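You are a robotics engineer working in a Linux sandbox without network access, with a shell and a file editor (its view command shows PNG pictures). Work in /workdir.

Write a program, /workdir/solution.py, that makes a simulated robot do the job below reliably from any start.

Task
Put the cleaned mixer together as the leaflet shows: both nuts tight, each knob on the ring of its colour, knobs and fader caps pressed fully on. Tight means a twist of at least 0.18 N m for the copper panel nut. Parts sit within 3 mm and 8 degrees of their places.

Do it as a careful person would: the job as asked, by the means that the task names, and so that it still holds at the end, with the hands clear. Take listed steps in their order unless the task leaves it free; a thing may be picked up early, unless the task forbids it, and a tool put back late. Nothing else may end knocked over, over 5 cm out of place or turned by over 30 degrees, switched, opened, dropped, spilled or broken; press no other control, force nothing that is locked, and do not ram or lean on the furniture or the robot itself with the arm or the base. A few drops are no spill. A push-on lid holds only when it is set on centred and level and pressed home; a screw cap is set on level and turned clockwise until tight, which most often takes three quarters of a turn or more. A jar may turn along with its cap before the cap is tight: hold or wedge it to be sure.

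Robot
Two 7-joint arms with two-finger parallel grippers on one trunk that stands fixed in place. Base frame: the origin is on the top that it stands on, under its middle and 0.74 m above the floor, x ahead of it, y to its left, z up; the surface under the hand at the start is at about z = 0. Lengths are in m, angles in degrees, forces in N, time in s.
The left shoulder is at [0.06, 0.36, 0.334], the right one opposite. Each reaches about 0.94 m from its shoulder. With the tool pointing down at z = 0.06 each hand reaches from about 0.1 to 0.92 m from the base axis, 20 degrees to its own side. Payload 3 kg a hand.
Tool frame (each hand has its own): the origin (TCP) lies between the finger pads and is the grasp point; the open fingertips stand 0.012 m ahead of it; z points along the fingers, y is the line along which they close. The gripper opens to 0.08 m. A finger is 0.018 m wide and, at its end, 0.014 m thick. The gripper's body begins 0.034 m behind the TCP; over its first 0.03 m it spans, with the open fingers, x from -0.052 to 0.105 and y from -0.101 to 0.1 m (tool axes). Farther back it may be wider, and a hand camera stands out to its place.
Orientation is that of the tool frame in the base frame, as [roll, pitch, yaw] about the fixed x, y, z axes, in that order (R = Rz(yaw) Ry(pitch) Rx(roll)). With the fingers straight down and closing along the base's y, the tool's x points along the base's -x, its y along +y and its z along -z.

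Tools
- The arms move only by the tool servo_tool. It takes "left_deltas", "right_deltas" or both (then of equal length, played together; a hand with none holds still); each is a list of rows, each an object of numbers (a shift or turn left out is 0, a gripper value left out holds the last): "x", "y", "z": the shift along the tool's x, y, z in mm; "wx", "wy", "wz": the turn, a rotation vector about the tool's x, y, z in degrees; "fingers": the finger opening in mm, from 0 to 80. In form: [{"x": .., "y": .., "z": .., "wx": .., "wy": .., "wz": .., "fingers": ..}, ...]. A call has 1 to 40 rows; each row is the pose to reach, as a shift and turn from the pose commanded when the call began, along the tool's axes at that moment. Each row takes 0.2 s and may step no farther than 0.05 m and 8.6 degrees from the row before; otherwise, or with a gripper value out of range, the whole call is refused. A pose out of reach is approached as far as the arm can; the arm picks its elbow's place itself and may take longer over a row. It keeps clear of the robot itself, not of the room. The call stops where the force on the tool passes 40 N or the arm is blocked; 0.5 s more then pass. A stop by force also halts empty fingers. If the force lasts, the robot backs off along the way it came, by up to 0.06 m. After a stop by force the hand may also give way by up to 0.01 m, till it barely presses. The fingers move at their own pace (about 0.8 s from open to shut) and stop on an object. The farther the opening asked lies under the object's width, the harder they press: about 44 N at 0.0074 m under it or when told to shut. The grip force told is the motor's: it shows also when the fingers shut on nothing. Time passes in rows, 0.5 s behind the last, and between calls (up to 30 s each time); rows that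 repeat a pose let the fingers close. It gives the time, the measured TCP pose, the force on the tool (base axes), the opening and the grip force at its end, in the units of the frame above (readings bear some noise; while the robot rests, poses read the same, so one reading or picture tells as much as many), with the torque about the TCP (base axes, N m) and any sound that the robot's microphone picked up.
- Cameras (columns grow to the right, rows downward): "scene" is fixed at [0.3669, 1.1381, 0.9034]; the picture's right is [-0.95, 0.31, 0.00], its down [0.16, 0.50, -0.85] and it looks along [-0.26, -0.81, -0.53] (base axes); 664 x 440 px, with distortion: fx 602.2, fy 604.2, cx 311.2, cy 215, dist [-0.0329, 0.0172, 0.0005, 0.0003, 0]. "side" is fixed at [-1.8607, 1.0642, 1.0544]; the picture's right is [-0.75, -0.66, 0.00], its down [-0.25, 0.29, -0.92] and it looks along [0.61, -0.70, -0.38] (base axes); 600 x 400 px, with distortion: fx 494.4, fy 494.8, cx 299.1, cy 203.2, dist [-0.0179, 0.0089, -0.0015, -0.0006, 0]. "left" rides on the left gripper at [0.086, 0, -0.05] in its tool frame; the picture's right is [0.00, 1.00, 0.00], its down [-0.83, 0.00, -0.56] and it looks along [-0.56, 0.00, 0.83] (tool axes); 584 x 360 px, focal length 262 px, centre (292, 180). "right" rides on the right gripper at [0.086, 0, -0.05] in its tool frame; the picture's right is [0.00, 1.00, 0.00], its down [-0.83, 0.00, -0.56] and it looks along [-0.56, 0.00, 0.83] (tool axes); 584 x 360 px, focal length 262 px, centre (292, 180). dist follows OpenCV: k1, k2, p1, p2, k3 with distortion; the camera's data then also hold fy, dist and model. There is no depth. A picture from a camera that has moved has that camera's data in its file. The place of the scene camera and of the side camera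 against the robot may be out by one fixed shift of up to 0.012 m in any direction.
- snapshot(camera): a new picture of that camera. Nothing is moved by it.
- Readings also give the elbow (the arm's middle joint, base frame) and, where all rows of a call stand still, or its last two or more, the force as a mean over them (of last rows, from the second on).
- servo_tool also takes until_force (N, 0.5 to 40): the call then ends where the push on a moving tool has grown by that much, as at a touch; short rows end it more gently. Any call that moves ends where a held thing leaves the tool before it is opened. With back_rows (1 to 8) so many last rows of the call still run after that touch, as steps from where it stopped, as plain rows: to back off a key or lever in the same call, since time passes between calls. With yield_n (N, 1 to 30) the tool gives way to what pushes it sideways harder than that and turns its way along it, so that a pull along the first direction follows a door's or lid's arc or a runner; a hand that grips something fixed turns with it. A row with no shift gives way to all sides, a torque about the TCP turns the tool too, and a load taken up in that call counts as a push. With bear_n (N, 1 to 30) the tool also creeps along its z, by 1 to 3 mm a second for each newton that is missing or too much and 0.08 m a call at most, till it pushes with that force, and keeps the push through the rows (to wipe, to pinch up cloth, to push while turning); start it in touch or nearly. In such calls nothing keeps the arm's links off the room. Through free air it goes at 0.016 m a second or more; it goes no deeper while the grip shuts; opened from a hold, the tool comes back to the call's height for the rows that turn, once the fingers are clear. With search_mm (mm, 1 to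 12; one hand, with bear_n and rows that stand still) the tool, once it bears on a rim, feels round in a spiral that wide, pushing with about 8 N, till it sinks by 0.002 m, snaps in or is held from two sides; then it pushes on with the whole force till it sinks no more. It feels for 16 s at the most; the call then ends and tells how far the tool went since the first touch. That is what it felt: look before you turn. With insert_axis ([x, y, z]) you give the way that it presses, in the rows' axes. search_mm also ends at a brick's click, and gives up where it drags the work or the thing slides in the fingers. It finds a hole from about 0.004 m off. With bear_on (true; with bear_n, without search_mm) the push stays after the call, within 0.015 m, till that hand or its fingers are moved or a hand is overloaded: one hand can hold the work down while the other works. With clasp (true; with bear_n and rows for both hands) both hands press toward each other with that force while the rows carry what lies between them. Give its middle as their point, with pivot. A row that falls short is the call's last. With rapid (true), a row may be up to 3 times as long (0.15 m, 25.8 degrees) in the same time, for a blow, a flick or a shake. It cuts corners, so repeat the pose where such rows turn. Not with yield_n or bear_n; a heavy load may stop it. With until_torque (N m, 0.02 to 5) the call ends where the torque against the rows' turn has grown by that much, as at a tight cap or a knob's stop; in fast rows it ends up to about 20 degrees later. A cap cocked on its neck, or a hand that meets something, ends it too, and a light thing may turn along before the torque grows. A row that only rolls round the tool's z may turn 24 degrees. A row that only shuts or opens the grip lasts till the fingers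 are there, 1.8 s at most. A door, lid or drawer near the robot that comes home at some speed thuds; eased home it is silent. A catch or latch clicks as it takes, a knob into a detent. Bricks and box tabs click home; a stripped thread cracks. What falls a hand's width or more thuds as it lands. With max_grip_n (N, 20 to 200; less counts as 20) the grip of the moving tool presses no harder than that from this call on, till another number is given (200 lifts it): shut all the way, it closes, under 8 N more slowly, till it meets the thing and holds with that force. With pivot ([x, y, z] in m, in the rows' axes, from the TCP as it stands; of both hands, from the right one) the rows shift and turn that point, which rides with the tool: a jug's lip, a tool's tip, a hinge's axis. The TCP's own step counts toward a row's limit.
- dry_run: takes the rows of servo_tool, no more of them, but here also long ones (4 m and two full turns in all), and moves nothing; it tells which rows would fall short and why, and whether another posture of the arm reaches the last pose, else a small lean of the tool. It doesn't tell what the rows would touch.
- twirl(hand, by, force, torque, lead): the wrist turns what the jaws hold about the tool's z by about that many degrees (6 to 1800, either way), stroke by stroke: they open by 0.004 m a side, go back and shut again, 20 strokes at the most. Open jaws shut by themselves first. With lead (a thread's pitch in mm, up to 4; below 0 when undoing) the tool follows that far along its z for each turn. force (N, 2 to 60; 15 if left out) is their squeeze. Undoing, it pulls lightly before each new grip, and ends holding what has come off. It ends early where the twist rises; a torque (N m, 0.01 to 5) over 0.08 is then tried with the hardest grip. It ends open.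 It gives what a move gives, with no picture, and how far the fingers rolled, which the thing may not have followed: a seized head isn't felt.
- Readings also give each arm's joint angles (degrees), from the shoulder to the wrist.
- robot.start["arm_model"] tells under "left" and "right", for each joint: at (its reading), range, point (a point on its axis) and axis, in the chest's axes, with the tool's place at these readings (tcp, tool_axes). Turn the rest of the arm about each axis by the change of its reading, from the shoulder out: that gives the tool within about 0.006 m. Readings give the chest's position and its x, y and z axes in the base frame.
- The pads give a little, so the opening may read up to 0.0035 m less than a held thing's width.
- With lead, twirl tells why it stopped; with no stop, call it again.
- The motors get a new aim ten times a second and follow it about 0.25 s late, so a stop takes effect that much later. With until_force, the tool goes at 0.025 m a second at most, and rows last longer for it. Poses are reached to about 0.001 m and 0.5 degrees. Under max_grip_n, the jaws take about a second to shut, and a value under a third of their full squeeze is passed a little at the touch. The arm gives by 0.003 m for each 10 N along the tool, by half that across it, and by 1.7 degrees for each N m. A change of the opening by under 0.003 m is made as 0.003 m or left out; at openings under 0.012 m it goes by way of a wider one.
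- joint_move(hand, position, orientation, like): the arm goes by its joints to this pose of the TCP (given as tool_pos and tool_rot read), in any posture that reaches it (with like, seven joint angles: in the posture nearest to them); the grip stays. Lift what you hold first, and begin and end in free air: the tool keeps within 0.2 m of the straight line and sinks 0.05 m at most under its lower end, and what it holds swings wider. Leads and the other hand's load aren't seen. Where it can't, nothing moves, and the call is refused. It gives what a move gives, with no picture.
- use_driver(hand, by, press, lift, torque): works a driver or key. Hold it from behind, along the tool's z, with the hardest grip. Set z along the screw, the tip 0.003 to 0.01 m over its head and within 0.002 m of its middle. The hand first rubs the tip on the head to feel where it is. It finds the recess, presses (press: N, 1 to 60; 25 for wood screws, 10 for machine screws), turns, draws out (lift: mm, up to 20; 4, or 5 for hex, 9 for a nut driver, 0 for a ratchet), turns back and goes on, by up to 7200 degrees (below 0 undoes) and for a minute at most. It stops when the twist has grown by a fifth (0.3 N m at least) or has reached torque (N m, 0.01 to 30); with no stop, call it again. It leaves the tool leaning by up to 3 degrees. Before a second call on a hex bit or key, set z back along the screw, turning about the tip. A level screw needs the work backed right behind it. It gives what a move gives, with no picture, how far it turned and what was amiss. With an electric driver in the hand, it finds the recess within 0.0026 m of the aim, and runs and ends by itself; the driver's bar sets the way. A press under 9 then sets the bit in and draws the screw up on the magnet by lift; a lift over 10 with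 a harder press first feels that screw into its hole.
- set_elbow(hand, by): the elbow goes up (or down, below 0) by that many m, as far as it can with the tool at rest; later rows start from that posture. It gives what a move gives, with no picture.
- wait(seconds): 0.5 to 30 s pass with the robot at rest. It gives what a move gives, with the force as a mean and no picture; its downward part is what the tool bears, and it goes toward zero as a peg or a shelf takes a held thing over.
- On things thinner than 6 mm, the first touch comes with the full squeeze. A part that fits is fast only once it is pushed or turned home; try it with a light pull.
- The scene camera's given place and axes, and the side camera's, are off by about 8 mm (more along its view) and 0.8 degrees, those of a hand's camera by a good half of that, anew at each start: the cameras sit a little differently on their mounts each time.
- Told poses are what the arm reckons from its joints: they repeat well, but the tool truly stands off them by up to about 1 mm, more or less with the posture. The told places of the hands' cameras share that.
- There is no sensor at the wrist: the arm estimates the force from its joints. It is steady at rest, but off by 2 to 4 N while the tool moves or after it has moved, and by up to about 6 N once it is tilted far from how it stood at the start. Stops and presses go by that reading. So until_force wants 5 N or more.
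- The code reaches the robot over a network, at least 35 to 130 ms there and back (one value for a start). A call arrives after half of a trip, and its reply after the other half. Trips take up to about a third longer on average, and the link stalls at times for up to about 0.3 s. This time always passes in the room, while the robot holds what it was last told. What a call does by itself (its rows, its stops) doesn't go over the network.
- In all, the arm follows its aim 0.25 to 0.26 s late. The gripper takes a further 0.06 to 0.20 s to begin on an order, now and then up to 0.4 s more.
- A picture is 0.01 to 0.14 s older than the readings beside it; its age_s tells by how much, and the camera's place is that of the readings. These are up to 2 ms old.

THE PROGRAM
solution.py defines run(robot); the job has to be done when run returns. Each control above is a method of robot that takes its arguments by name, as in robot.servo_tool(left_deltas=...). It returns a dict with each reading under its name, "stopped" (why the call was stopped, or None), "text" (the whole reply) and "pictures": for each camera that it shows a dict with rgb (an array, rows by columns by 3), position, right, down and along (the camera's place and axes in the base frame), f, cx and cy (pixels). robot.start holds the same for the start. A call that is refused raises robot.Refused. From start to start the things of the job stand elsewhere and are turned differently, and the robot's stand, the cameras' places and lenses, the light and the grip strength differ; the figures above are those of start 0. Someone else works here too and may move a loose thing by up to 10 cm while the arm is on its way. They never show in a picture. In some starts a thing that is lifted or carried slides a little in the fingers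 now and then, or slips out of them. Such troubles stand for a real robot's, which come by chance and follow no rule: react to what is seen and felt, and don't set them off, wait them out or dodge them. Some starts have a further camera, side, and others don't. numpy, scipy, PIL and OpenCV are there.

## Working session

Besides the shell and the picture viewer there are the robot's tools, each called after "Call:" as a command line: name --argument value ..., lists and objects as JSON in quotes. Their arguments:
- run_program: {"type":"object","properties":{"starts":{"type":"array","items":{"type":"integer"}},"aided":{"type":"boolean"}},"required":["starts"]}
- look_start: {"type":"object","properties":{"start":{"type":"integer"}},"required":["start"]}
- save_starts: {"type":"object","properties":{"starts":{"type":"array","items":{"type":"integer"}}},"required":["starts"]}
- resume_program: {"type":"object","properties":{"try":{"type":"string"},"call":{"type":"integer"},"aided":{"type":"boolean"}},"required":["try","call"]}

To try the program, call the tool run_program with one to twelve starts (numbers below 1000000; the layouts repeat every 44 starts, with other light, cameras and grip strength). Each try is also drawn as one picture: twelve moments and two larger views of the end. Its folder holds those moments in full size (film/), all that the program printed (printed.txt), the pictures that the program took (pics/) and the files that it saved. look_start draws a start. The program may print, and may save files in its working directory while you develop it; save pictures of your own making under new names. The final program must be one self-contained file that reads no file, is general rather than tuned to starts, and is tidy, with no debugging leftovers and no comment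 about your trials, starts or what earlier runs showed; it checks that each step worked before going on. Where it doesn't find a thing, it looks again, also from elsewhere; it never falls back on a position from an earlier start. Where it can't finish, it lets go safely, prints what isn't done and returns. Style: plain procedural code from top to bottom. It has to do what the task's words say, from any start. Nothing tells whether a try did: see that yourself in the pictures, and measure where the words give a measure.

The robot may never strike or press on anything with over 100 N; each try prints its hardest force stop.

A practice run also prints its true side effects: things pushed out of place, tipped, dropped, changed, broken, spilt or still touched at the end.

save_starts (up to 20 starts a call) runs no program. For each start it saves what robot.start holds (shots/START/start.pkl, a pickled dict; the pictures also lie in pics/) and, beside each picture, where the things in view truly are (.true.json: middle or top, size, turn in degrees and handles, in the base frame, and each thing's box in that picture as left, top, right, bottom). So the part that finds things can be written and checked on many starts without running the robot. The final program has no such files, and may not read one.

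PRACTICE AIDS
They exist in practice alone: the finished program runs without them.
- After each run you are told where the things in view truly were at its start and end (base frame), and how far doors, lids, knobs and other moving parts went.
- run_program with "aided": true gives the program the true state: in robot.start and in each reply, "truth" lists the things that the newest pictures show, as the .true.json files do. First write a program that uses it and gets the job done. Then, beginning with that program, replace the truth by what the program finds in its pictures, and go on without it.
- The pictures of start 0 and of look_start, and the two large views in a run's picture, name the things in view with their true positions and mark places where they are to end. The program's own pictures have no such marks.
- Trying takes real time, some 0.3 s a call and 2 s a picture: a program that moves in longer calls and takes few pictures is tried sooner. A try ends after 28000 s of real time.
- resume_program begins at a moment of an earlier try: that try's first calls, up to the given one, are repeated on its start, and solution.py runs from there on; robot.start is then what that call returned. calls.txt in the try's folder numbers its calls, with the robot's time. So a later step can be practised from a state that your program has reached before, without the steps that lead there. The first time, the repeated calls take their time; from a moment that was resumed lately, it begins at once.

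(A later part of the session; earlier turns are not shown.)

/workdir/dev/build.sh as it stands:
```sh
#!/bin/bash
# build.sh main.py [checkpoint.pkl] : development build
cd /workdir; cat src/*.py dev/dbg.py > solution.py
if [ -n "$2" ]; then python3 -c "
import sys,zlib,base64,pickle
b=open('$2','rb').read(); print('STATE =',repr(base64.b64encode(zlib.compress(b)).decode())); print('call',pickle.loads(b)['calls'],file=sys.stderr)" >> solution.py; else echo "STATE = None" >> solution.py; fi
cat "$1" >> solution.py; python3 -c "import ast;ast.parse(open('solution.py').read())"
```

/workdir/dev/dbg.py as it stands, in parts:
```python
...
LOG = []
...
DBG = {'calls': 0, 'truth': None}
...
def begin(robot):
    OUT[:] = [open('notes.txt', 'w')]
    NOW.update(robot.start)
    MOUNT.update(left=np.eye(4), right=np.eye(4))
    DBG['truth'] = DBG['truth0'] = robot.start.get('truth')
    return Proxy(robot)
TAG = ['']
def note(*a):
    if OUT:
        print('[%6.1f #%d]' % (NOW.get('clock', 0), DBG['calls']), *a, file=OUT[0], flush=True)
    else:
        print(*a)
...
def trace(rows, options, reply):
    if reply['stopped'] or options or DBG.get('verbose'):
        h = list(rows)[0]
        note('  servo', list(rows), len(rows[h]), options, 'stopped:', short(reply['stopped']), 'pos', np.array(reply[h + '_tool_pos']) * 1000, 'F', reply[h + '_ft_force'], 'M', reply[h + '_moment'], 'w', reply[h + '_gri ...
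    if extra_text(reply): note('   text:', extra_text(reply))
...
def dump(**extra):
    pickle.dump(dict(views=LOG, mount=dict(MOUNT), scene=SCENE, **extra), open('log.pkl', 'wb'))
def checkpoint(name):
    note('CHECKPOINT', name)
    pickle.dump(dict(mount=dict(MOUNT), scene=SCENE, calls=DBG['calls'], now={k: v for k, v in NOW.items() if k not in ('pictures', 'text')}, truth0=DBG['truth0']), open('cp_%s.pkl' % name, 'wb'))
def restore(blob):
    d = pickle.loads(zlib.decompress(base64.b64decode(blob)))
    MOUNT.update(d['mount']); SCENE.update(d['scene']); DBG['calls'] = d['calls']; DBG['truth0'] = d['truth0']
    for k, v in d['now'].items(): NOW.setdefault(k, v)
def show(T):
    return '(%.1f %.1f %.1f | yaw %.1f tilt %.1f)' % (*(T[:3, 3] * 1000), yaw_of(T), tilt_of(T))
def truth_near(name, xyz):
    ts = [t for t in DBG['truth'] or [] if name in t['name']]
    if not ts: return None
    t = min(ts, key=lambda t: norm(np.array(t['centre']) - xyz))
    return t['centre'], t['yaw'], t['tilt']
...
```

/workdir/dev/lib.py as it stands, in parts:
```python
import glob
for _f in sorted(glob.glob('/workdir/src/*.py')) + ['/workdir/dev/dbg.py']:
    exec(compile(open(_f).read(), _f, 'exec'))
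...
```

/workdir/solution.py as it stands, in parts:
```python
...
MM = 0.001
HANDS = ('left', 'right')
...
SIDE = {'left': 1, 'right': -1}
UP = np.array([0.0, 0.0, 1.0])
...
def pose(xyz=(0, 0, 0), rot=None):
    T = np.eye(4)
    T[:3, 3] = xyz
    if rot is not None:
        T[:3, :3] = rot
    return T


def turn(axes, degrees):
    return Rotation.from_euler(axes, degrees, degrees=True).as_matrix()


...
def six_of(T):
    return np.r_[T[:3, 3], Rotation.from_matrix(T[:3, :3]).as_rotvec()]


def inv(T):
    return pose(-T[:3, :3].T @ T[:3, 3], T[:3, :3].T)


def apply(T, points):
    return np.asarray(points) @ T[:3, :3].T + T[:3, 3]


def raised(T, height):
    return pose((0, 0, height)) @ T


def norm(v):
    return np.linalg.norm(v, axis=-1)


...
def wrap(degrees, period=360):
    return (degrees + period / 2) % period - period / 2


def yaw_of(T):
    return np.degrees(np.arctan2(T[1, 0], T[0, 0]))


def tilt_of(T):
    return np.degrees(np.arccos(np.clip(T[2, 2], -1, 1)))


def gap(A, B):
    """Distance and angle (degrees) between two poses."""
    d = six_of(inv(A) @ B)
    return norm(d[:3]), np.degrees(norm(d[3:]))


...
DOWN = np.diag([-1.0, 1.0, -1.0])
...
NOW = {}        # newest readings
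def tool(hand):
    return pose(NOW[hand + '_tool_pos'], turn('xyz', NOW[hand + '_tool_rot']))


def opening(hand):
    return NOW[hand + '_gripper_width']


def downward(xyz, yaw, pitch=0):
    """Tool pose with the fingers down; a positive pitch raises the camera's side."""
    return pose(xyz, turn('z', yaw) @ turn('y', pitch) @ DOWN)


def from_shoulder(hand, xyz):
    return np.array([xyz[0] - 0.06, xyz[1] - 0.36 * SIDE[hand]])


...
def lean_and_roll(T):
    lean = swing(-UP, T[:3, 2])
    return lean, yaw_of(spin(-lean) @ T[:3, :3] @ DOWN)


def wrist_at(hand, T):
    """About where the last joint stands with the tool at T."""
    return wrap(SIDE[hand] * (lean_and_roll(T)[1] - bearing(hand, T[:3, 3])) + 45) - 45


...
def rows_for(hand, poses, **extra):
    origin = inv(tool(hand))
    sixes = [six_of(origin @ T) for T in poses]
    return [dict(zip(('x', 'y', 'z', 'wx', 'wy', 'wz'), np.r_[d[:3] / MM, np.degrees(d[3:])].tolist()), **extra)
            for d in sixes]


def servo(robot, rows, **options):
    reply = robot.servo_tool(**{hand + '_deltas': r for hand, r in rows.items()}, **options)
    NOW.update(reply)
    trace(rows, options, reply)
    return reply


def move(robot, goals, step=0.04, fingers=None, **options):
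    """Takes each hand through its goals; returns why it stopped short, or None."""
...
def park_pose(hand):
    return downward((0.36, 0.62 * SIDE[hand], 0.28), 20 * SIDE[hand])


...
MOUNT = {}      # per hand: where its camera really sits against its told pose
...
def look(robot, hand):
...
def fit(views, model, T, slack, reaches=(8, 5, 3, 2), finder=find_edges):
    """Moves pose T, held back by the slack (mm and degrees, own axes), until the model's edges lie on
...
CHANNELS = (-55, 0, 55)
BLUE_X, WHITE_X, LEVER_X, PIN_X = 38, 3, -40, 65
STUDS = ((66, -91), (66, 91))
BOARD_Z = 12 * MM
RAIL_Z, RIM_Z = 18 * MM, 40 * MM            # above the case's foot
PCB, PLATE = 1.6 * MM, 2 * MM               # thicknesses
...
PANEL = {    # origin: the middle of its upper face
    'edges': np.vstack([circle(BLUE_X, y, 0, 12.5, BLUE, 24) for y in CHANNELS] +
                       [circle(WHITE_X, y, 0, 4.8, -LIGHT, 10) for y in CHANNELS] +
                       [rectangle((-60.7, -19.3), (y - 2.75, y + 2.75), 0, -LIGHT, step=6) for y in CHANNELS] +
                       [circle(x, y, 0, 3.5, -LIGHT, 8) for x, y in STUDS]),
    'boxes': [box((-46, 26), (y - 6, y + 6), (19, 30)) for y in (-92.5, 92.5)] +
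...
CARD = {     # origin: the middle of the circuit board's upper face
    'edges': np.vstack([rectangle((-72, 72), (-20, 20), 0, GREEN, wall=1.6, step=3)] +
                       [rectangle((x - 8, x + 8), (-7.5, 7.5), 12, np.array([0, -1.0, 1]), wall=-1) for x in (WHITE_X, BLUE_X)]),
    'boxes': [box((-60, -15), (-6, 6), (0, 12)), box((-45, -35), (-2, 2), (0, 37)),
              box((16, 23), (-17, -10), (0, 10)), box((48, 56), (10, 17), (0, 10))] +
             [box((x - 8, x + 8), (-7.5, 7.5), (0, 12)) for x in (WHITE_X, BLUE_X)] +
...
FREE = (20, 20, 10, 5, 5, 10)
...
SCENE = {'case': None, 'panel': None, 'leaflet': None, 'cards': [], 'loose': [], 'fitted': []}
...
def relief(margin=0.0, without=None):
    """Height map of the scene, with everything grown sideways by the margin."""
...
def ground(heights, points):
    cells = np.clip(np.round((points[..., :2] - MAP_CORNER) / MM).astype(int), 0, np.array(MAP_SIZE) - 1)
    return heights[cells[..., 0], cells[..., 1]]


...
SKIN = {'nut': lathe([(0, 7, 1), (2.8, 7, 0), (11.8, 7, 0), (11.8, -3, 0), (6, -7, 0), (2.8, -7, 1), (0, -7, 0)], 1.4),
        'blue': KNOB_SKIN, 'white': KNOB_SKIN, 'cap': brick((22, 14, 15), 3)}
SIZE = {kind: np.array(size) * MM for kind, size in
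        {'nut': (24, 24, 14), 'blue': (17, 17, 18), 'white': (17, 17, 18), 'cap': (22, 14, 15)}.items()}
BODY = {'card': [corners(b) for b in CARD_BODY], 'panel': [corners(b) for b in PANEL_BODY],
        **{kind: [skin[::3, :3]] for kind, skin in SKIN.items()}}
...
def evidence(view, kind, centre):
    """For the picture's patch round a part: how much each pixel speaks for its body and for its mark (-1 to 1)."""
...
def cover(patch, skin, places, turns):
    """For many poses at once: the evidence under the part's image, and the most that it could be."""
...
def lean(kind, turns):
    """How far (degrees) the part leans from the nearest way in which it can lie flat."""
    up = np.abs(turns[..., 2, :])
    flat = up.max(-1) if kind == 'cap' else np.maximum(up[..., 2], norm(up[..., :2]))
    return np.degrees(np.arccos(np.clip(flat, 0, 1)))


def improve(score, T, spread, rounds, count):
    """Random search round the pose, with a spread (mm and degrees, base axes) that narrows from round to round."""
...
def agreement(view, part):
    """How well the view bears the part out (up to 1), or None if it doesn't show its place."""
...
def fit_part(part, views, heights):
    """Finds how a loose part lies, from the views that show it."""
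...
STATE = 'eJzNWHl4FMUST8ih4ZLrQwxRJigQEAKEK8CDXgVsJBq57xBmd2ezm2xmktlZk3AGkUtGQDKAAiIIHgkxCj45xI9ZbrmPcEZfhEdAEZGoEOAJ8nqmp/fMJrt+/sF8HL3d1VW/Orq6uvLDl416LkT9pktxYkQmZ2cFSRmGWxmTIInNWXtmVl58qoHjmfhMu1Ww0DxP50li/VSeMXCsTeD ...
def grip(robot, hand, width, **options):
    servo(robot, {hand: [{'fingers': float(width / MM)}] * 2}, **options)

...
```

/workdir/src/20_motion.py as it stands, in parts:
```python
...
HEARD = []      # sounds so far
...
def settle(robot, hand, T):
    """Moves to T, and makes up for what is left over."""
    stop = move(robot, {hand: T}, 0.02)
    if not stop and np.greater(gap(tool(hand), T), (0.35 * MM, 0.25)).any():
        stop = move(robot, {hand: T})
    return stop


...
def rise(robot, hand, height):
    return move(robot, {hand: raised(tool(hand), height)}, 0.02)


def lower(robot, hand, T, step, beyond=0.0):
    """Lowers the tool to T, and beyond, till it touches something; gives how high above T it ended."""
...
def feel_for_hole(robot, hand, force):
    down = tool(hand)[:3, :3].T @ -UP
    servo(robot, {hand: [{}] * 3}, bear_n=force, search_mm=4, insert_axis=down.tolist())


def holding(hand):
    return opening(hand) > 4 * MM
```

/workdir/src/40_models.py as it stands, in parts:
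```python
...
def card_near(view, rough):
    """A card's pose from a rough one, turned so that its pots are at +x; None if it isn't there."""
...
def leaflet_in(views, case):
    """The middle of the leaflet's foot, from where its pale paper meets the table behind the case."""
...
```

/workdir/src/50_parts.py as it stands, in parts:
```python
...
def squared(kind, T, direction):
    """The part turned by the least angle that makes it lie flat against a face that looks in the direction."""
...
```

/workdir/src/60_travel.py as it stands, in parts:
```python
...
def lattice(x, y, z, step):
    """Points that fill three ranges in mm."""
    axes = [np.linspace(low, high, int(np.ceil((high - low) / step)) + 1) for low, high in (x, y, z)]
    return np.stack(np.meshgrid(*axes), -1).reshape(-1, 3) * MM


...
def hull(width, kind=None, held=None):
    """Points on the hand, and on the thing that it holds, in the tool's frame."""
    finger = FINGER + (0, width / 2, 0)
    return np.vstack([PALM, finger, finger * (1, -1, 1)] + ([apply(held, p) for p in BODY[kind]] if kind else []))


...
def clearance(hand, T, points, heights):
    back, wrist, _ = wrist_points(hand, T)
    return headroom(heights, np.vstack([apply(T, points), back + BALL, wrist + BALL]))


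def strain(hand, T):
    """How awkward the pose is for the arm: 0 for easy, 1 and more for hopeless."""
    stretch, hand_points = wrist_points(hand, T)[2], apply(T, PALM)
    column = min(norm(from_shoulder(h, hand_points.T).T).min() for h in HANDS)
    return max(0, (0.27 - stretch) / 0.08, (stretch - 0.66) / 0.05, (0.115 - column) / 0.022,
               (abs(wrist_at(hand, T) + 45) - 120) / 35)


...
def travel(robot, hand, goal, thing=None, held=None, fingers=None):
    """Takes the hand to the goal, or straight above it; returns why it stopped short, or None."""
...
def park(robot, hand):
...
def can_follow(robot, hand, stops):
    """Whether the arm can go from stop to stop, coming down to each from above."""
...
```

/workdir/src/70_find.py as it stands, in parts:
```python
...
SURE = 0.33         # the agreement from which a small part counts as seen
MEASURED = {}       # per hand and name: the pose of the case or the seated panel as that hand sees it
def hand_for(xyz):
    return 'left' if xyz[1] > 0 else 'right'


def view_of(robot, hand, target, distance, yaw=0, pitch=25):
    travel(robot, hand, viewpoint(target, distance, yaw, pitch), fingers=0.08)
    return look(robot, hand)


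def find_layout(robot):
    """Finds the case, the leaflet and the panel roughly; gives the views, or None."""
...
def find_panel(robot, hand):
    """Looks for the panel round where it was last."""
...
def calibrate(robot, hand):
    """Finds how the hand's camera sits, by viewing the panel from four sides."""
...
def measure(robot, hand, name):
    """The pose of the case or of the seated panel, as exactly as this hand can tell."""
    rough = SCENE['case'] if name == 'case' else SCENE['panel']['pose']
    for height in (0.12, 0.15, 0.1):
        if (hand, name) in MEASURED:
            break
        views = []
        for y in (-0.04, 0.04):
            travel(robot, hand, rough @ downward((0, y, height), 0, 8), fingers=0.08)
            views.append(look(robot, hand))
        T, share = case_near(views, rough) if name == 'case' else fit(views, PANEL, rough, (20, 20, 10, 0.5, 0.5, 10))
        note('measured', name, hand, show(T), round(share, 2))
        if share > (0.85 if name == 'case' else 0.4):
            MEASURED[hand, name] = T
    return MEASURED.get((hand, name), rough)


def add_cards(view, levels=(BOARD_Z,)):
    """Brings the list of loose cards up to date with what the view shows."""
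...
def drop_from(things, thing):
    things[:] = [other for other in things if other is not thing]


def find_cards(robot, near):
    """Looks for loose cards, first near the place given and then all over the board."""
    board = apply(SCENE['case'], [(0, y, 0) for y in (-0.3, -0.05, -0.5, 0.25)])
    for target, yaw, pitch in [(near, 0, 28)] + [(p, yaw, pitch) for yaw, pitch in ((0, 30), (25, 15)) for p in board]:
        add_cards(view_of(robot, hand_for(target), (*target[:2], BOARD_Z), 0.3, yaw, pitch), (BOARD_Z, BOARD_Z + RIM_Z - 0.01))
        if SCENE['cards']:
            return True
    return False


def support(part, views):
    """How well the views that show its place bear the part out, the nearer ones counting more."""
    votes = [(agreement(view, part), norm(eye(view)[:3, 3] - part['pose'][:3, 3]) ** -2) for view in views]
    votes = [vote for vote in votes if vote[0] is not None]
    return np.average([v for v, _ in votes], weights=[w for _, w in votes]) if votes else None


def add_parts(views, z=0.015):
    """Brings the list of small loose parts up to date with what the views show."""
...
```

```bash
cd /workdir && cat >> src/70_find.py <<'E'


def loose(kind):
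    return [thing for thing in SCENE['cards'] + SCENE['loose'] if thing['kind'] == kind]


def survey(robot, yaw=0, pitch=30, x=0.24):
    """Looks over the strip in front of the mixer."""
    views = []
    for hand, ys in (('left', (0.3, 0.08)), ('right', (-0.14, -0.36))):
        views += [view_of(robot, hand, (x, y, 0), 0.3, SIDE[hand] * yaw, pitch) for y in ys]
    add_parts(views)


def look_round(robot, place):
    """Looks for small parts round a place, on the mixer too."""
    hand, target = hand_for(place), (np.clip(place[0], 0.22, 0.46), place[1], 0.02)
    views = [view_of(robot, hand, target, 0.27, yaw, pitch) for yaw, pitch in ((-15, 32), (15, 18))]
    add_parts(views)
    add_parts(views, SCENE['panel']['pose'][2, 3] + 0.009)


def find_part(robot, kind, near):
    """Searches for a small part of the kind, further and further afield."""
    beside = apply(SCENE['case'], [(0, y, 0) for y in (0, -0.25, 0.25, -0.48)])
    for search, arguments in [(look_round, [near]), (survey, [20, 24, 0.22])] + [(look_round, [p]) for p in beside]:
        search(robot, *arguments)
        if loose(kind):
            return True
    return False


def inspect(robot, hand, thing):
    """Has a close look at a thing and corrects its pose; tells whether it is there."""
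    view = look(robot, hand)
    if thing['kind'] == 'panel':
        T, share = fit([view], PANEL, thing['pose'], FREE)
        T = T if share > 0.85 else None
    elif thing['kind'] == 'card':
        T = card_near(view, thing['pose'])
    else:
        thing['views'] = [view] + (thing['views'] if (agreement(view, thing) or 0) > 0.2 else [])
        fit_part(thing, thing['views'], relief(without=SCENE['loose']))
        thing['sure'] = agreement(view, thing) or 0
        T = thing['pose'] if thing['sure'] > SURE else None
    note('inspect', thing['kind'], T is not None and show(T), round(thing.get('sure', 0), 2), check(thing['kind'], T if T is not None else thing['pose']))
    if T is not None:
        thing['pose'] = T
    return T is not None
E
cat > src/80_handle.py <<'E'


# ------------------------------------------------------------------ taking hold and letting go

PITCHES = np.array([0, 15, -15, 25, -24, 34, -28, 41, 47, 52])
PITCHED = np.array([downward((0, 0, 0), 0, pitch)[:3, :3] for pitch in PITCHES])
SEAT_Z = {'card': PCB, 'panel': RIM_Z - RAIL_Z + PLATE, 'nut': 7 * MM, 'blue': 11 * MM, 'white': 11 * MM, 'cap': 10 * MM}
SYMMETRY = {'card': 360, 'panel': 360, 'nut': 5, 'blue': 5, 'white': 5, 'cap': 180}
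STROKE = 90     # degrees that a nut is turned at a time


def seat_on(base, kind, place):
    return base @ pose((place[0] * MM, place[1] * MM, SEAT_Z[kind]))


def tool_at_seat(hand, kind, held, seat):
    options = [seat @ pose(rot=turn('z', angle)) @ inv(held) for angle in range(0, 360, SYMMETRY[kind])]
    wanted = yaw_of(seat) + (STROKE / 2 if kind == 'nut' else 0)
    return min(options, key=lambda T: abs(wrap(lean_and_roll(T)[1] - wanted)) + 0.1 * abs(wrist_at(hand, T) + 45))


def set_down_costs(kind, held):
    """For each pitch of the tool: how far from upright the held part would come to rest, as a cost."""
    turns = PITCHED @ held[:3, :3]
    leaning, quarters = lean(kind, turns), np.round(np.arccos(np.clip(turns[:, 2, 2], -1, 1)) / (np.pi / 2))
    return np.where(leaning < 25, 100 * quarters + 2 * leaning + 0.2 * np.abs(PITCHES), 1000)


def large_grasps(thing):
    """A card is held by its middle pot and the panel by a handle, over its centre of mass."""
    if thing['kind'] == 'card':
        holds = [(abs(pitch) * 2 + yaw / 20, 14, downward((WHITE_X * MM, 0, (15 + abs(pitch) / 8) * MM), yaw, pitch))
                 for yaw in (0, 180) for pitch in (0, 14, -14)]
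    else:
        holds = [(yaw / 4 - y / 10, 9, downward((0, y * MM, 24 * MM), yaw)) for yaw in (0, 180) for y in (92.5, -92.5)]
    return [{'cost': cost, 'tool': thing['pose'] @ hold, 'held': inv(hold), 'width': width * MM, 'opening': 0.03,
             'lift': 0.5 * MM, 'straight': True} for cost, width, hold in holds]


def small_grasps(part):
    """Straight from above, the part can be put on at once; held in any other way, it is first stood up elsewhere."""
    kind, P, grasps = part['kind'], part['pose'], []
    axis = P[:3, np.argmin(np.abs(P[2, :3])) if kind == 'cap' else 2]
    first = np.degrees(np.arctan2(axis[1], axis[0])) if abs(axis[2]) < 0.95 else 0
    for yaw in first + np.arange(0, 360, 15):
        across = turn('z', yaw)[:, 1]
        gripped = squared(kind, P, across)
        skew = gap(P, gripped)[1]
        span, width = (np.ptp(SKIN[kind][:, :3] @ (across @ T[:3, :3])) for T in (P, gripped))
        for pitch in PITCHES if skew < 35 else ():
            middle = downward(P[:3, 3], yaw, pitch) @ pose((0, 0, -7.5 * MM))
            later = set_down_costs(kind, inv(middle) @ gripped)[(PITCHES > -28) & (PITCHES < 52)].min()
            for shift, play in ((0, 11), (0, 6), (4, 9), (-4, 9)):
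                T = middle @ pose((shift * MM, 0, 0))
                straight = tilt_of(P) < 5 and skew < 5 and pitch == 0 and shift == 0
                cost = 4 * (11 - play) + (0.5 * width / MM if straight else 100 + later + 0.3 * abs(pitch) + 1.5 * skew + 3 * abs(shift))
                grasps.append({'cost': cost, 'tool': T, 'held': inv(T) @ gripped, 'width': width - MM, 'opening': span + play * MM,
                               'lift': P[2, 3] - 1.5 * MM - apply(T, FINGER)[:, 2].min(), 'straight': straight})
    return grasps


def effort(hand, T):
    """The cost of taking that hand to T."""
    busy = gap(tool(hand), park_pose(hand))[0] > 0.08
    return 50 * strain(hand, T) + (0 if busy else 8) + 0.08 * abs(wrist_at(hand, T) - wrist_at(hand, tool(hand))) + \
        0.1 * gap(tool(hand), T)[1] * (norm((tool(hand) - T)[:2, 3]) < 0.04)


def first_feasible(robot, options, thing, seat=None):
    """The cheapest option that has room and that the arm can follow. An option may be lifted a little for room."""
    heights, failed = relief(2 * MM, [thing]), thing.setdefault('failed', [])
    ranked = [(option['cost'] + effort(hand, option['tool']), hand, option) for option in options if option['cost'] < 1000 for hand in option.get('hands', HANDS)]
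    tries = 0
    for _, hand, option in sorted(ranked, key=lambda r: r[0]):
        points = hull(option['opening'])
        lift = max(0, 2 * MM - clearance(hand, option['tool'], points, heights))
        stops = [raised(option['tool'], lift)]
        if lift > option['lift'] or any(h == hand and np.less(gap(T, stops[0]), (0.015, 8)).all() for h, T in failed):
            continue
        if seat is not None and option['straight']:
            stops.append(tool_at_seat(hand, thing['kind'], option['held'], seat))
            if clearance(hand, stops[1], points, heights) < 0 and thing['kind'] in ('card', 'panel'):
                continue
        if max(strain(hand, T) for T in stops) >= 1:
            continue
        if can_follow(robot, hand, stops):
            return dict(option, hand=hand, tool=stops[0], held=inv(stops[0]) @ option['tool'] @ option['held'])
        failed.append((hand, stops[0]))
        tries += 1
        if tries > 30:
            break
    return None


def pick_up(robot, thing, seat):
    """Takes hold of the thing. Gives the grasp, or else why not: 'blocked', 'gone' or 'missed'."""
    looked = None
    for _ in range(6):
        grasp = first_feasible(robot, (small_grasps if thing['kind'] in SKIN else large_grasps)(thing), thing, seat)
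        if grasp is None:
            note('no grasp for', thing['kind'], show(thing['pose']))
            return 'blocked'
        hand, T = grasp['hand'], grasp['tool']
        note('grasp', thing['kind'], hand, describe(T), 'straight' if grasp['straight'] else 'move', 'cost %d' % grasp['cost'], 'open %.0f' % (grasp['opening'] / MM))
        if looked != hand or norm((tool(hand) - T)[:2, 3]) > 0.03 or gap(tool(hand), T)[1] > 32:
            if travel(robot, hand, raised(T, 0.06), fingers=0.06):
                thing['failed'].append((hand, T))
                rise(robot, hand, 0.03)
            elif inspect(robot, hand, thing):
                looked = hand
            else:
                return 'gone'
            continue
        move(robot, {hand: raised(T, tool(hand)[2, 3] - T[2, 3])}, 0.02, grasp['opening'])
        if lower(robot, hand, T, 0.005) < 3 * MM and norm((tool(hand) - T)[:2, 3]) < 3 * MM:
            actual = inv(tool(hand)) @ T @ grasp['held']
            actual[1, 3] = grasp['held'][1, 3]
            grip(robot, hand, 0)
            note('gripped %.1f for %.1f' % (opening(hand) / MM, grasp['width'] / MM), NOW[hand + '_gripper_force'], 'off', (tool(hand) - T)[:3, 3] / MM)
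            if abs(opening(hand) - grasp['width']) < (2.5 if grasp['straight'] else 8) * MM:
                return dict(grasp, held=actual)
            grip(robot, hand, grasp['opening'])
        else:
            thing['failed'].append((hand, T))
        rise(robot, hand, 0.06)
        looked = None
    return 'missed'


def carry(robot, grasp, thing, goal):
    """Takes the held thing to above the tool's goal; tells whether it got there."""
    for _ in range(2):
        stop = travel(robot, grasp['hand'], goal, thing, grasp['held'])
        if not stop or not still_held(robot, grasp):
            break
        rise(robot, grasp['hand'], 0.02)
    return not stop and still_held(robot, grasp)


def still_held(robot, grasp):
    if abs(opening(grasp['hand']) - grasp['width']) > 2.5 * MM:
        NOW.update(robot.wait(seconds=0.5))
    return holding(grasp['hand'])


def let_go(robot, grasp, play=9 * MM):
    hand = grasp['hand']
    grip(robot, hand, opening(hand) + play, max_grip_n=200)
    rise(robot, hand, 0.045)


def free_places(part, room, radius):
    """Places on the board near the part, with that much room round them and that far from the arms' columns."""
    free = cv2.distanceTransform(np.uint8(relief(without=[part]) < BOARD_Z + 3 * MM), cv2.DIST_L2, 3) * MM
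    places = apply(SCENE['case'], lattice((-165, 45), (-360, 360), (0, 0), 30))
    column = np.min([norm(from_shoulder(hand, places.T).T) for hand in HANDS], 0)
    costs = 100 * norm(places - part['pose'][:3, 3]) + 1500 * (np.maximum(room - ground(free, places), 0) + np.maximum(radius - column, 0))
    return [(costs[k], places[k]) for k in np.argsort(costs)[:8]]


def set_down(robot, grasp, part):
    """Puts a small part down where there is room, as near to upright as the hand can turn it."""
    hand, held, kind, options = grasp['hand'], grasp['held'], part['kind'], []
    rise(robot, hand, 0.04)
    for pitch, cost in zip(PITCHES, set_down_costs(kind, held)):
        for place_cost, place in free_places(part, *((0.13, 0.33) if cost > 90 or abs(pitch) > 30 else (0.06, 0.3))) if cost < 1000 else ():
            for yaw in range(-180, 180, 30):
                T = downward((0, 0, 0), yaw, pitch)
                offset = np.r_[(T @ held)[:2, 3], apply(T @ held, BODY[kind][0])[:, 2].min()]
                options.append({'cost': cost + 0.3 * place_cost, 'tool': pose(np.r_[place[:2], BOARD_Z] - offset) @ T, 'held': held,
                                'opening': opening(hand) + 0.014, 'lift': 5 * MM, 'hands': [hand]})
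    part['failed'] = []
    for _ in range(3):
        option = holding(hand) and first_feasible(robot, options, part)
        if option:
            note('set down', kind, describe(option['tool']), 'cost %d' % option['cost'])
            if carry(robot, grasp, part, raised(option['tool'], 0.03)):
                lower(robot, hand, option['tool'], 0.003, 0.5 * MM)
                break
            part['failed'].append((hand, option['tool']))
    else:
        put_under(robot, grasp, part)
    part.update(pose=squared(kind, tool(hand) @ held, UP), views=[], failed=[])
    arrived = holding(hand)
    let_go(robot, grasp, 0.014)
    return arrived


def put_under(robot, grasp, thing):
    """Lowers a held thing straight down till it rests on something."""
    hand = grasp['hand']
    if holding(hand):
        T = tool(hand)
        lower(robot, hand, raised(T, -apply(T, hull(opening(hand), thing['kind'], grasp['held']))[:, 2].min()), 0.003)
E
cat > src/85_large.py <<'E'


# ------------------------------------------------------------------ cards and panel

MODEL = {'card': CARD, 'panel': PANEL}


def check_hold(robot, grasp, thing):
    """Measures how a card or the panel hangs in the fingers; tells whether it was seen."""
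    hand, model = grasp['hand'], MODEL[thing['kind']]
    view, expected = look(robot, hand), tool(hand) @ grasp['held']
    T, share = fit([view], model, expected, (3, 3, 3, 5, 5, 3), (8, 5, 3, 2))
    if share < 0.8:
        starts = [tool(hand) @ pose((x, 0, z), turn('y', angle)) @ grasp['held']
                  for x in (-4 * MM, 4 * MM) for z in (0, 5 * MM) for angle in (0, -8, 8, -16, 16)]
        T, share = max([(T, share)] + [fit([view], model, S, (5, 3, 5, 5, 8, 3), (10, 8, 5, 3, 2)) for S in starts], key=lambda r: r[1])
    note('in hand', six_of(inv(expected) @ T) * [1000, 1000, 1000, 57.3, 57.3, 57.3], round(share, 2), check(thing['kind'], T))
    if share > 0.6:
        grasp['held'] = inv(tool(hand)) @ T
    return share > 0.6


def lower_into(robot, grasp, thing, seat):
    """Brings the held card or panel over its seat and lets it down onto it; tells whether it is down."""
    hand, kind = grasp['hand'], thing['kind']
    move(robot, {hand: raised(tool(hand), 0.035)}, 0.008)
    for shift in ((0, 0), (0, 0), (1, 1), (-1, -1), (1, -1), (-1, 1)):
        if not still_held(robot, grasp):
            return False
        check_hold(robot, grasp, thing)
        aim = seat @ pose((*np.multiply(shift, 0.8 * MM), 0))
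        if not carry(robot, grasp, thing, raised(aim, 0.025) @ inv(grasp['held'])) or not check_hold(robot, grasp, thing):
            continue
        goal = aim @ inv(grasp['held'])
        if tilt_of(goal @ pose(rot=DOWN)) > 25 or settle(robot, hand, raised(goal, max(0.025, tool(hand)[2, 3] - goal[2, 3]))):
            return False
        lower(robot, hand, raised(goal, 0.017), 0.004)
        height = lower(robot, hand, goal, MM, 3 * MM)
        note('down to %.1f' % (height / MM))
        if height > 2 * MM and holding(hand):
            feel_for_hole(robot, hand, 6)
        if tool(hand)[2, 3] - goal[2, 3] < 2 * MM and holding(hand):
            return True
        move(robot, {hand: raised(tool(hand), 0.03)}, 0.005)
    return False


def give_back(robot, grasp, thing):
    """Lays a card or the panel down again where it was taken from; if it has slipped, notes where."""
    hand = grasp['hand']
    if holding(hand):
        goal = squared('cap', thing['pose'], UP) @ inv(grasp['held'])
        if thing['pose'][2, 3] < PANEL_Z + 0.003 and carry(robot, grasp, thing, raised(goal, 0.03)):
            lower(robot, hand, goal, 0.002, 3 * MM)
        else:
            put_under(robot, grasp, thing)
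    T = tool(hand) @ grasp['held']
    thing['pose'] = raised(T, min(0, ground(relief(without=[thing]), T[:3, 3]) + 0.002 - T[2, 3]))
    let_go(robot, grasp, 0.016)


def is_seated(robot, hand, thing, seat):
    """Looks whether the card or panel lies in its seat, and notes its pose."""
    view = view_of(robot, hand, seat[:3, 3], 0.17 if thing['kind'] == 'card' else 0.21, 0, 20)
    T, share = fit([view], MODEL[thing['kind']], seat, (10, 10, 5, 5, 5, 5))
    thing['pose'] = T if share > 0.6 else seat
    worst = norm(apply(T, MODEL[thing['kind']]['edges'][:, :3]) - apply(seat, MODEL[thing['kind']]['edges'][:, :3])).max()
    note('seated?', thing['kind'], show(T), 'seat', show(seat), round(share, 2), 'worst %.1f' % (worst / MM), check(thing['kind'], T))
    return share > 0.6 and worst < 3.5 * MM


def fit_card(robot, y):
    near = apply(SCENE['case'], (0, -0.3, 0))
    for _ in range(8):
        if not SCENE['cards'] and not find_cards(robot, near):
            return False
        card = min(SCENE['cards'], key=lambda c: c.get('trouble', 0) + gap(c['pose'], SCENE['case'])[0])
        grasp = pick_up(robot, card, seat_on(SCENE['case'], 'card', (0, y)))
        if isinstance(grasp, dict):
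            seat = seat_on(MEASURED[grasp['hand'], 'case'], 'card', (0, y))
            if lower_into(robot, grasp, card, seat):
                let_go(robot, grasp, 0.016)
                if is_seated(robot, grasp['hand'], card, seat):
                    drop_from(SCENE['cards'], card)
                    SCENE['fitted'].append(dict(card, pose=seat))
                    return True
            else:
                give_back(robot, grasp, card)
        near = card['pose'][:3, 3]
        card.update(trouble=card.get('trouble', 0) + (grasp == 'blocked'), failed=[])
        if grasp != 'blocked':
            drop_from(SCENE['cards'], card)
            find_cards(robot, near, len(SCENE['cards']) + 1)
    return False


def fit_panel(robot):
    panel = SCENE['panel']
    for _ in range(6):
        grasp = pick_up(robot, panel, seat_on(SCENE['case'], 'panel', (0, 0)))
        if isinstance(grasp, dict):
            seat = seat_on(MEASURED[grasp['hand'], 'case'], 'panel', (0, 0))
            if lower_into(robot, grasp, panel, seat):
                let_go(robot, grasp, 0.02)
                if is_seated(robot, grasp['hand'], panel, seat):
                    return True
            else:
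                give_back(robot, grasp, panel)
        panel['failed'] = []
        if not find_panel(robot, hand_for(panel['pose'][:3, 3] + (0, 0.1, 0))):
            return False
    return False
E
cat > src/90_small.py <<'E'


# ------------------------------------------------------------------ nuts, knobs and caps

TIGHT = 0.2         # N m
NUT_GRIP = 32       # N; at this squeeze the fingers slip round a nut before they overtighten it


def check_small_hold(robot, grasp, part):
    """Measures how a small part sits in the fingers."""
    hand, kind, held = grasp['hand'], part['kind'], grasp['held']
    view, T = look(robot, hand), tool(hand)
    patch = evidence(view, kind, (T @ held)[:3, 3])
    if patch is None:
        return

    def score(places, turns):
        moved = norm(places - held[:3, 3]) / MM + 0.3 * np.degrees(norm(Rotation.from_matrix(turns @ held[:3, :3].T).as_rotvec()))
        return cover(patch, SKIN[kind], apply(T, places), T[:3, :3] @ turns)[0] - 0.008 * moved

    before = score(held[None, :3, 3], held[None, :3, :3])[0]
    after, best = improve(score, held, (2, 0.1, 2, 0.5, 8, 0.5), 12, 48)
    LOG[-1].update(held=held, kind=kind)
    note('in hand', kind, (best - held)[:3, 3] / MM, 'turn %.0f' % gap(held, best)[1], '%.2f -> %.2f' % (before, after), check(kind, T @ held))


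def bring_on(robot, grasp, part, seat):
    """Lowers the held part onto its stud, shaft or lever; gives the tool's pose for the part home, or None."""
    hand, kind = grasp['hand'], part['kind']
    rests = (7 if kind == 'nut' else 5) * MM
    for shift in ((0, 0), (1, 0), (-1, 0)):
        goal = tool_at_seat(hand, kind, grasp['held'], seat)
        if not carry(robot, grasp, part, raised(goal, 0.03)):
            return None
        check_small_hold(robot, grasp, part)
        goal = tool_at_seat(hand, kind, grasp['held'], seat @ pose((*np.multiply(shift, 2 * MM), 0)))
        settle(robot, hand, raised(goal, tool(hand)[2, 3] - goal[2, 3]))
        lower(robot, hand, raised(goal, 0.016), 0.004)
        height = lower(robot, hand, goal, MM, 4 * MM)
        note('rests at %.1f' % (height / MM))
        if holding(hand) and (height > rests or kind == 'nut'):
            feel_for_hole(robot, hand, 6)
            note('after search %.1f' % ((tool(hand)[2, 3] - goal[2, 3]) / MM), (tool(hand) - goal)[:2, 3] / MM)
        if not holding(hand):
            return None
        if tool(hand)[2, 3] - goal[2, 3] < rests:
            return goal
        move(robot, {hand: raised(goal, 0.03)}, 0.005)
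    return None


def press_home(robot, grasp, part, seat):
    """Puts a knob or cap on and presses till it snaps."""
    hand, sounds = grasp['hand'], len(HEARD)
    goal = bring_on(robot, grasp, part, seat)
    if goal is None:
        return False
    for force in (20, 28, 30):
        servo(robot, {hand: [{}] * 5}, bear_n=force)
        if any('snap' in sound for sound in HEARD[sounds:]):
            break
    note('pressed to %.1f' % ((tool(hand)[2, 3] - goal[2, 3]) / MM), HEARD[sounds:])
    let_go(robot, grasp)
    if not any('snap' in sound for sound in HEARD[sounds:]):
        top = raised(seat, SIZE[part['kind']][2] / 2) @ downward((0, 0, 0.012), 0)
        move(robot, {hand: raised(top, 0.02)}, 0.02, 0)
        grip(robot, hand, 0)
        lower(robot, hand, top, 0.002, 3 * MM)
        move(robot, {hand: raised(top, -0.013)}, MM, until_force=30)
        note('fingertip press', HEARD[sounds:])
        rise(robot, hand, 0.04)
    return True


def twist(robot, hand, degrees, rows, **options):
    """Turns the tool clockwise, following the thread; tells whether the torque stopped it."""
    steps = np.linspace(0, degrees, rows + 1)[1:].tolist()
    reply = servo(robot, {hand: [{'wz': angle, 'z': angle / 360} for angle in steps]}, **options)
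    return 'torque' in (reply['stopped'] or '')


def regrip(robot, hand, T):
    """Opens, turns back and takes the nut again at T, arriving clockwise so that the wrist's friction is settled."""
    grip(robot, hand, 0.031)
    back = wrap(lean_and_roll(T)[1] + 4 - lean_and_roll(tool(hand))[1])
    turns = np.linspace(back - 4, -4, max(2, int(np.ceil(abs(back) / 22)) + 1))[1:].tolist() + [-4, -2, 0]
    move(robot, {hand: pose(T[:3, 3], T[:3, :3] @ turn('z', back - 4))}) if gap(tool(hand), T)[0] > 1.5 * MM else None
    servo(robot, {hand: rows_for(hand, [T @ pose(rot=turn('z', angle)) for angle in turns])})
    grip(robot, hand, 0, max_grip_n=NUT_GRIP)


def screw_on(robot, grasp, nut, seat):
    """Puts a nut on its stud and turns it till it is tight."""
    hand = grasp['hand']
    goal = bring_on(robot, grasp, nut, seat)
    if goal is None:
        return False
    axis = (tool(hand) @ grasp['held'])[:2, 3]
    home = downward((*axis, seat[2, 3] + 7.5 * MM), yaw_of(seat) + STROKE / 2)
    for stroke in range(40):
        start = raised(home, max(0, 5.5 - stroke * STROKE / 360) * MM)
        if stroke:
            regrip(robot, hand, start)
        if abs(opening(hand) - grasp['width']) > 2.5 * MM:
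            note('nut lost', opening(hand))
            return False
        if stroke == 6 and not move(robot, {hand: raised(start, 6 * MM)}, MM, until_force=7):
            note('nut not on its thread')
            return False
        if stroke == 6:
            regrip(robot, hand, start)
        if twist(robot, hand, STROKE, 5 if stroke < 18 else 12, **({} if stroke < 18 else {'until_torque': TIGHT})):
            regrip(robot, hand, start)
            twist(robot, hand, 40, 10)
            regrip(robot, hand, start)
            if twist(robot, hand, 50, 20, until_torque=TIGHT):
                note('tight after', stroke, 'strokes')
                let_go(robot, grasp)
                return True
    note('nut never got tight')
    let_go(robot, grasp)
    return False


def clear_round(robot, part):
    """Takes away the nearest neighbour of a part that the hand cannot get at."""
    for other in sorted(SCENE['loose'], key=lambda p: gap(p['pose'], part['pose'])[0])[1:4]:
        grasp = gap(other['pose'], part['pose'])[0] < 0.11 and pick_up(robot, other, None)
        if isinstance(grasp, dict):
            set_down(robot, grasp, other)
            return


def ease(part):
    column = min(norm(from_shoulder(hand, part['pose'][:3, 3])) for hand in HANDS)
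    return part.get('trouble', 0) + 3 * (part['sure'] < 0.45) + tilt_of(part['pose']) / 360 - column


def fit_small(robot, kind, place):
    near = SCENE['case'][:3, 3] - (0.17, 0, 0)
    for _ in range(12):
        if not loose(kind) and not find_part(robot, kind, near):
            return False
        part = min(loose(kind), key=ease)
        TAG[0] = kind
        grasp = pick_up(robot, part, seat_on(SCENE['panel']['pose'], kind, place))
        near = part['pose'][:3, 3]
        if isinstance(grasp, dict):
            hand = grasp['hand']
            seat = seat_on(MEASURED[hand, 'panel'], kind, place)
            if grasp['straight'] and (screw_on if kind == 'nut' else press_home)(robot, grasp, part, seat):
                drop_from(SCENE['loose'], part)
                SCENE['fitted'].append({'kind': kind, 'pose': seat, 'place': place})
                return True
            near = tool(hand)[:3, 3]
            if holding(hand) and set_down(robot, grasp, part):
                continue
            near = tool(hand)[:3, 3]
        if grasp in ('blocked', 'missed'):
            part.update(trouble=part.get('trouble', 0) + 1, failed=[])
            if all(other.get('trouble') for other in loose(kind)):
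                clear_round(robot, part)
        else:
            note('lost', kind, 'near', near)
            drop_from(SCENE['loose'], part)
            look_round(robot, near)
    return False
E
cat > src/99_run.py <<'E'


# ------------------------------------------------------------------ the job

SMALL_STEPS = [('nut', stud) for stud in STUDS] + \
              [(kind, (x, y)) for kind, x in (('blue', BLUE_X), ('white', WHITE_X), ('cap', LEVER_X)) for y in CHANNELS]
NAMES = {'nut': 'nut', 'blue': 'blue knob', 'white': 'white knob', 'cap': 'fader cap'}


def prepare(robot):
    """Finds the large things and calibrates both cameras; gives what went wrong, or None."""
    views = find_layout(robot)
    if views is None:
        return 'the case and the panel were not found'
    for hand in HANDS:
        if not calibrate(robot, hand) or measure(robot, hand, 'case') is None:
            return 'the case and the panel could not be measured'
        SCENE['case'] = MEASURED[hand, 'case']
    SCENE['leaflet'] = leaflet_in(views, SCENE['case'])
    for view in views:
        add_cards(view)
    return None


def assemble(robot):
    """Does the leaflet's steps in their order; gives the first that could not be done, or None."""
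    trouble = prepare(robot)
    if trouble:
        return trouble
    checkpoint('cards')
    for y in reversed(CHANNELS):
        if not fit_card(robot, y):
            return f'the card of the channel at {y} mm is not in its place'
    checkpoint('panel')
    if not fit_panel(robot):
        return 'the panel is not seated'
    checkpoint('survey')
    return finish(robot)


def finish(robot):
    if any(measure(robot, hand, 'panel') is None for hand in reversed(HANDS)):
        return 'the seated panel could not be measured'
    if not SCENE['loose']:
        TAG[0] = 'survey'
        survey(robot)
    for k, (kind, place) in enumerate(SMALL_STEPS):
        if any(p.get('place') == place for p in SCENE['fitted']): continue
        checkpoint('step%d' % k)
        if not fit_small(robot, kind, place):
            return f'the {NAMES[kind]} at {place} mm is not on'
    TAG[0] = 'final'
    views = [view_of(robot, 'left', SCENE['panel']['pose'][:3, 3], 0.2, yaw, pitch) for yaw, pitch in ((0, 8), (0, 30))]
    note('final', [(p['kind'], round(support(p, views) or -9, 2)) for p in SCENE['fitted'] if p['kind'] != 'card'])
    return None


def run(robot):
    robot = begin(robot)
    try:
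        if NOW['clock'] > 1:
            restore(STATE)
            trouble = resume(robot)
        else:
            trouble = assemble(robot)
        for hand in HANDS:
            park(robot, hand)
        print('not done: ' + trouble if trouble else 'done')
        note('END', trouble)
    except Exception:
        note(traceback.format_exc()); print(traceback.format_exc()[-300:])
    finally:
        dump()
E
python3 - <<'E'
p='/workdir/src/70_find.py'; s=open(p).read()
s=s.replace("    return MEASURED.get((hand, name), rough)","    return MEASURED.get((hand, name))")
s=s.replace("def find_cards(robot, near):","def find_cards(robot, near, count=1):").replace("        if SCENE['cards']:\n            return True","        if len(SCENE['cards']) >= count:\n            return True")
open(p,'w').write(s)
p='/workdir/dev/dbg.py'; s=open(p).read()
s=s.replace("pickle.dump(dict(mount=dict(MOUNT), scene=SCENE, calls","pickle.dump(dict(mount=dict(MOUNT), scene=slim(), measured=MEASURED, calls").replace("mount=dict(MOUNT), scene=SCENE, **extra","mount=dict(MOUNT), scene=slim(), measured=MEASURED, **extra")
s=s.replace("SCENE.update(d['scene']); DBG","SCENE.update(d['scene']); MEASURED.update(d.get('measured', {})); DBG")
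s=s.replace("    if reply['stopped'] or options or DBG.get('verbose'):","    if reply['stopped'] or set(options) - {'until_force', 'max_grip_n'} or DBG.get('verbose'):")
s+='''
def slim():
    return {k: [dict(t, views=[]) if 'views' in t else t for t in v] if isinstance(v, list) else v for k, v in SCENE.items()}
def describe(T):
    ln, roll = lean_and_roll(T)
    return '(%.0f %.0f %.1f yaw %.0f pitch %.0f)' % (*(T[:3, 3] * 1000), roll, np.degrees(ln @ turn('z', roll)[:, 1]))
TRUE_NAME = {'nut': 'panel nut', 'blue': 'blue knob', 'white': 'white knob', 'cap': 'fader cap', 'card': 'card', 'panel': 'mixer panel'}
def check(kind, T):
    c = apply(T, {'card': (0, 0, 0.0175), 'panel': (0, 0, 0.0135)}.get(kind, (0, 0, 0)))
    t = truth_near(TRUE_NAME[kind], c)
    return '' if t is None else 'TRUE-est %s tilt %d/%d%s' % (np.round((np.array(t[0]) - c) * 1000, 1), t[2], tilt_of(T), ' dyaw %.0f' % wrap(t[1] + 90 - yaw_of(T), 180) if kind in ('card', 'panel', 'cap') else '')
def resume(robot):
    if sum(p['kind'] == 'card' for p in SCENE['fitted']) < 3:
        for y in reversed(CHANNELS):
            if not fit_card(robot, y): return 'card'
        checkpoint('panel')
    if gap(SCENE['panel']['pose'], SCENE['case'])[0] > 0.04:
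        if not fit_panel(robot): return 'panel'
        checkpoint('survey')
    return finish(robot)
'''
open(p,'w').write(s)
E
echo > dev/empty.py; dev/build.sh dev/empty.py; python3 -m pyflakes solution.py 2>/dev/null | head
```

```text
(no output)
```

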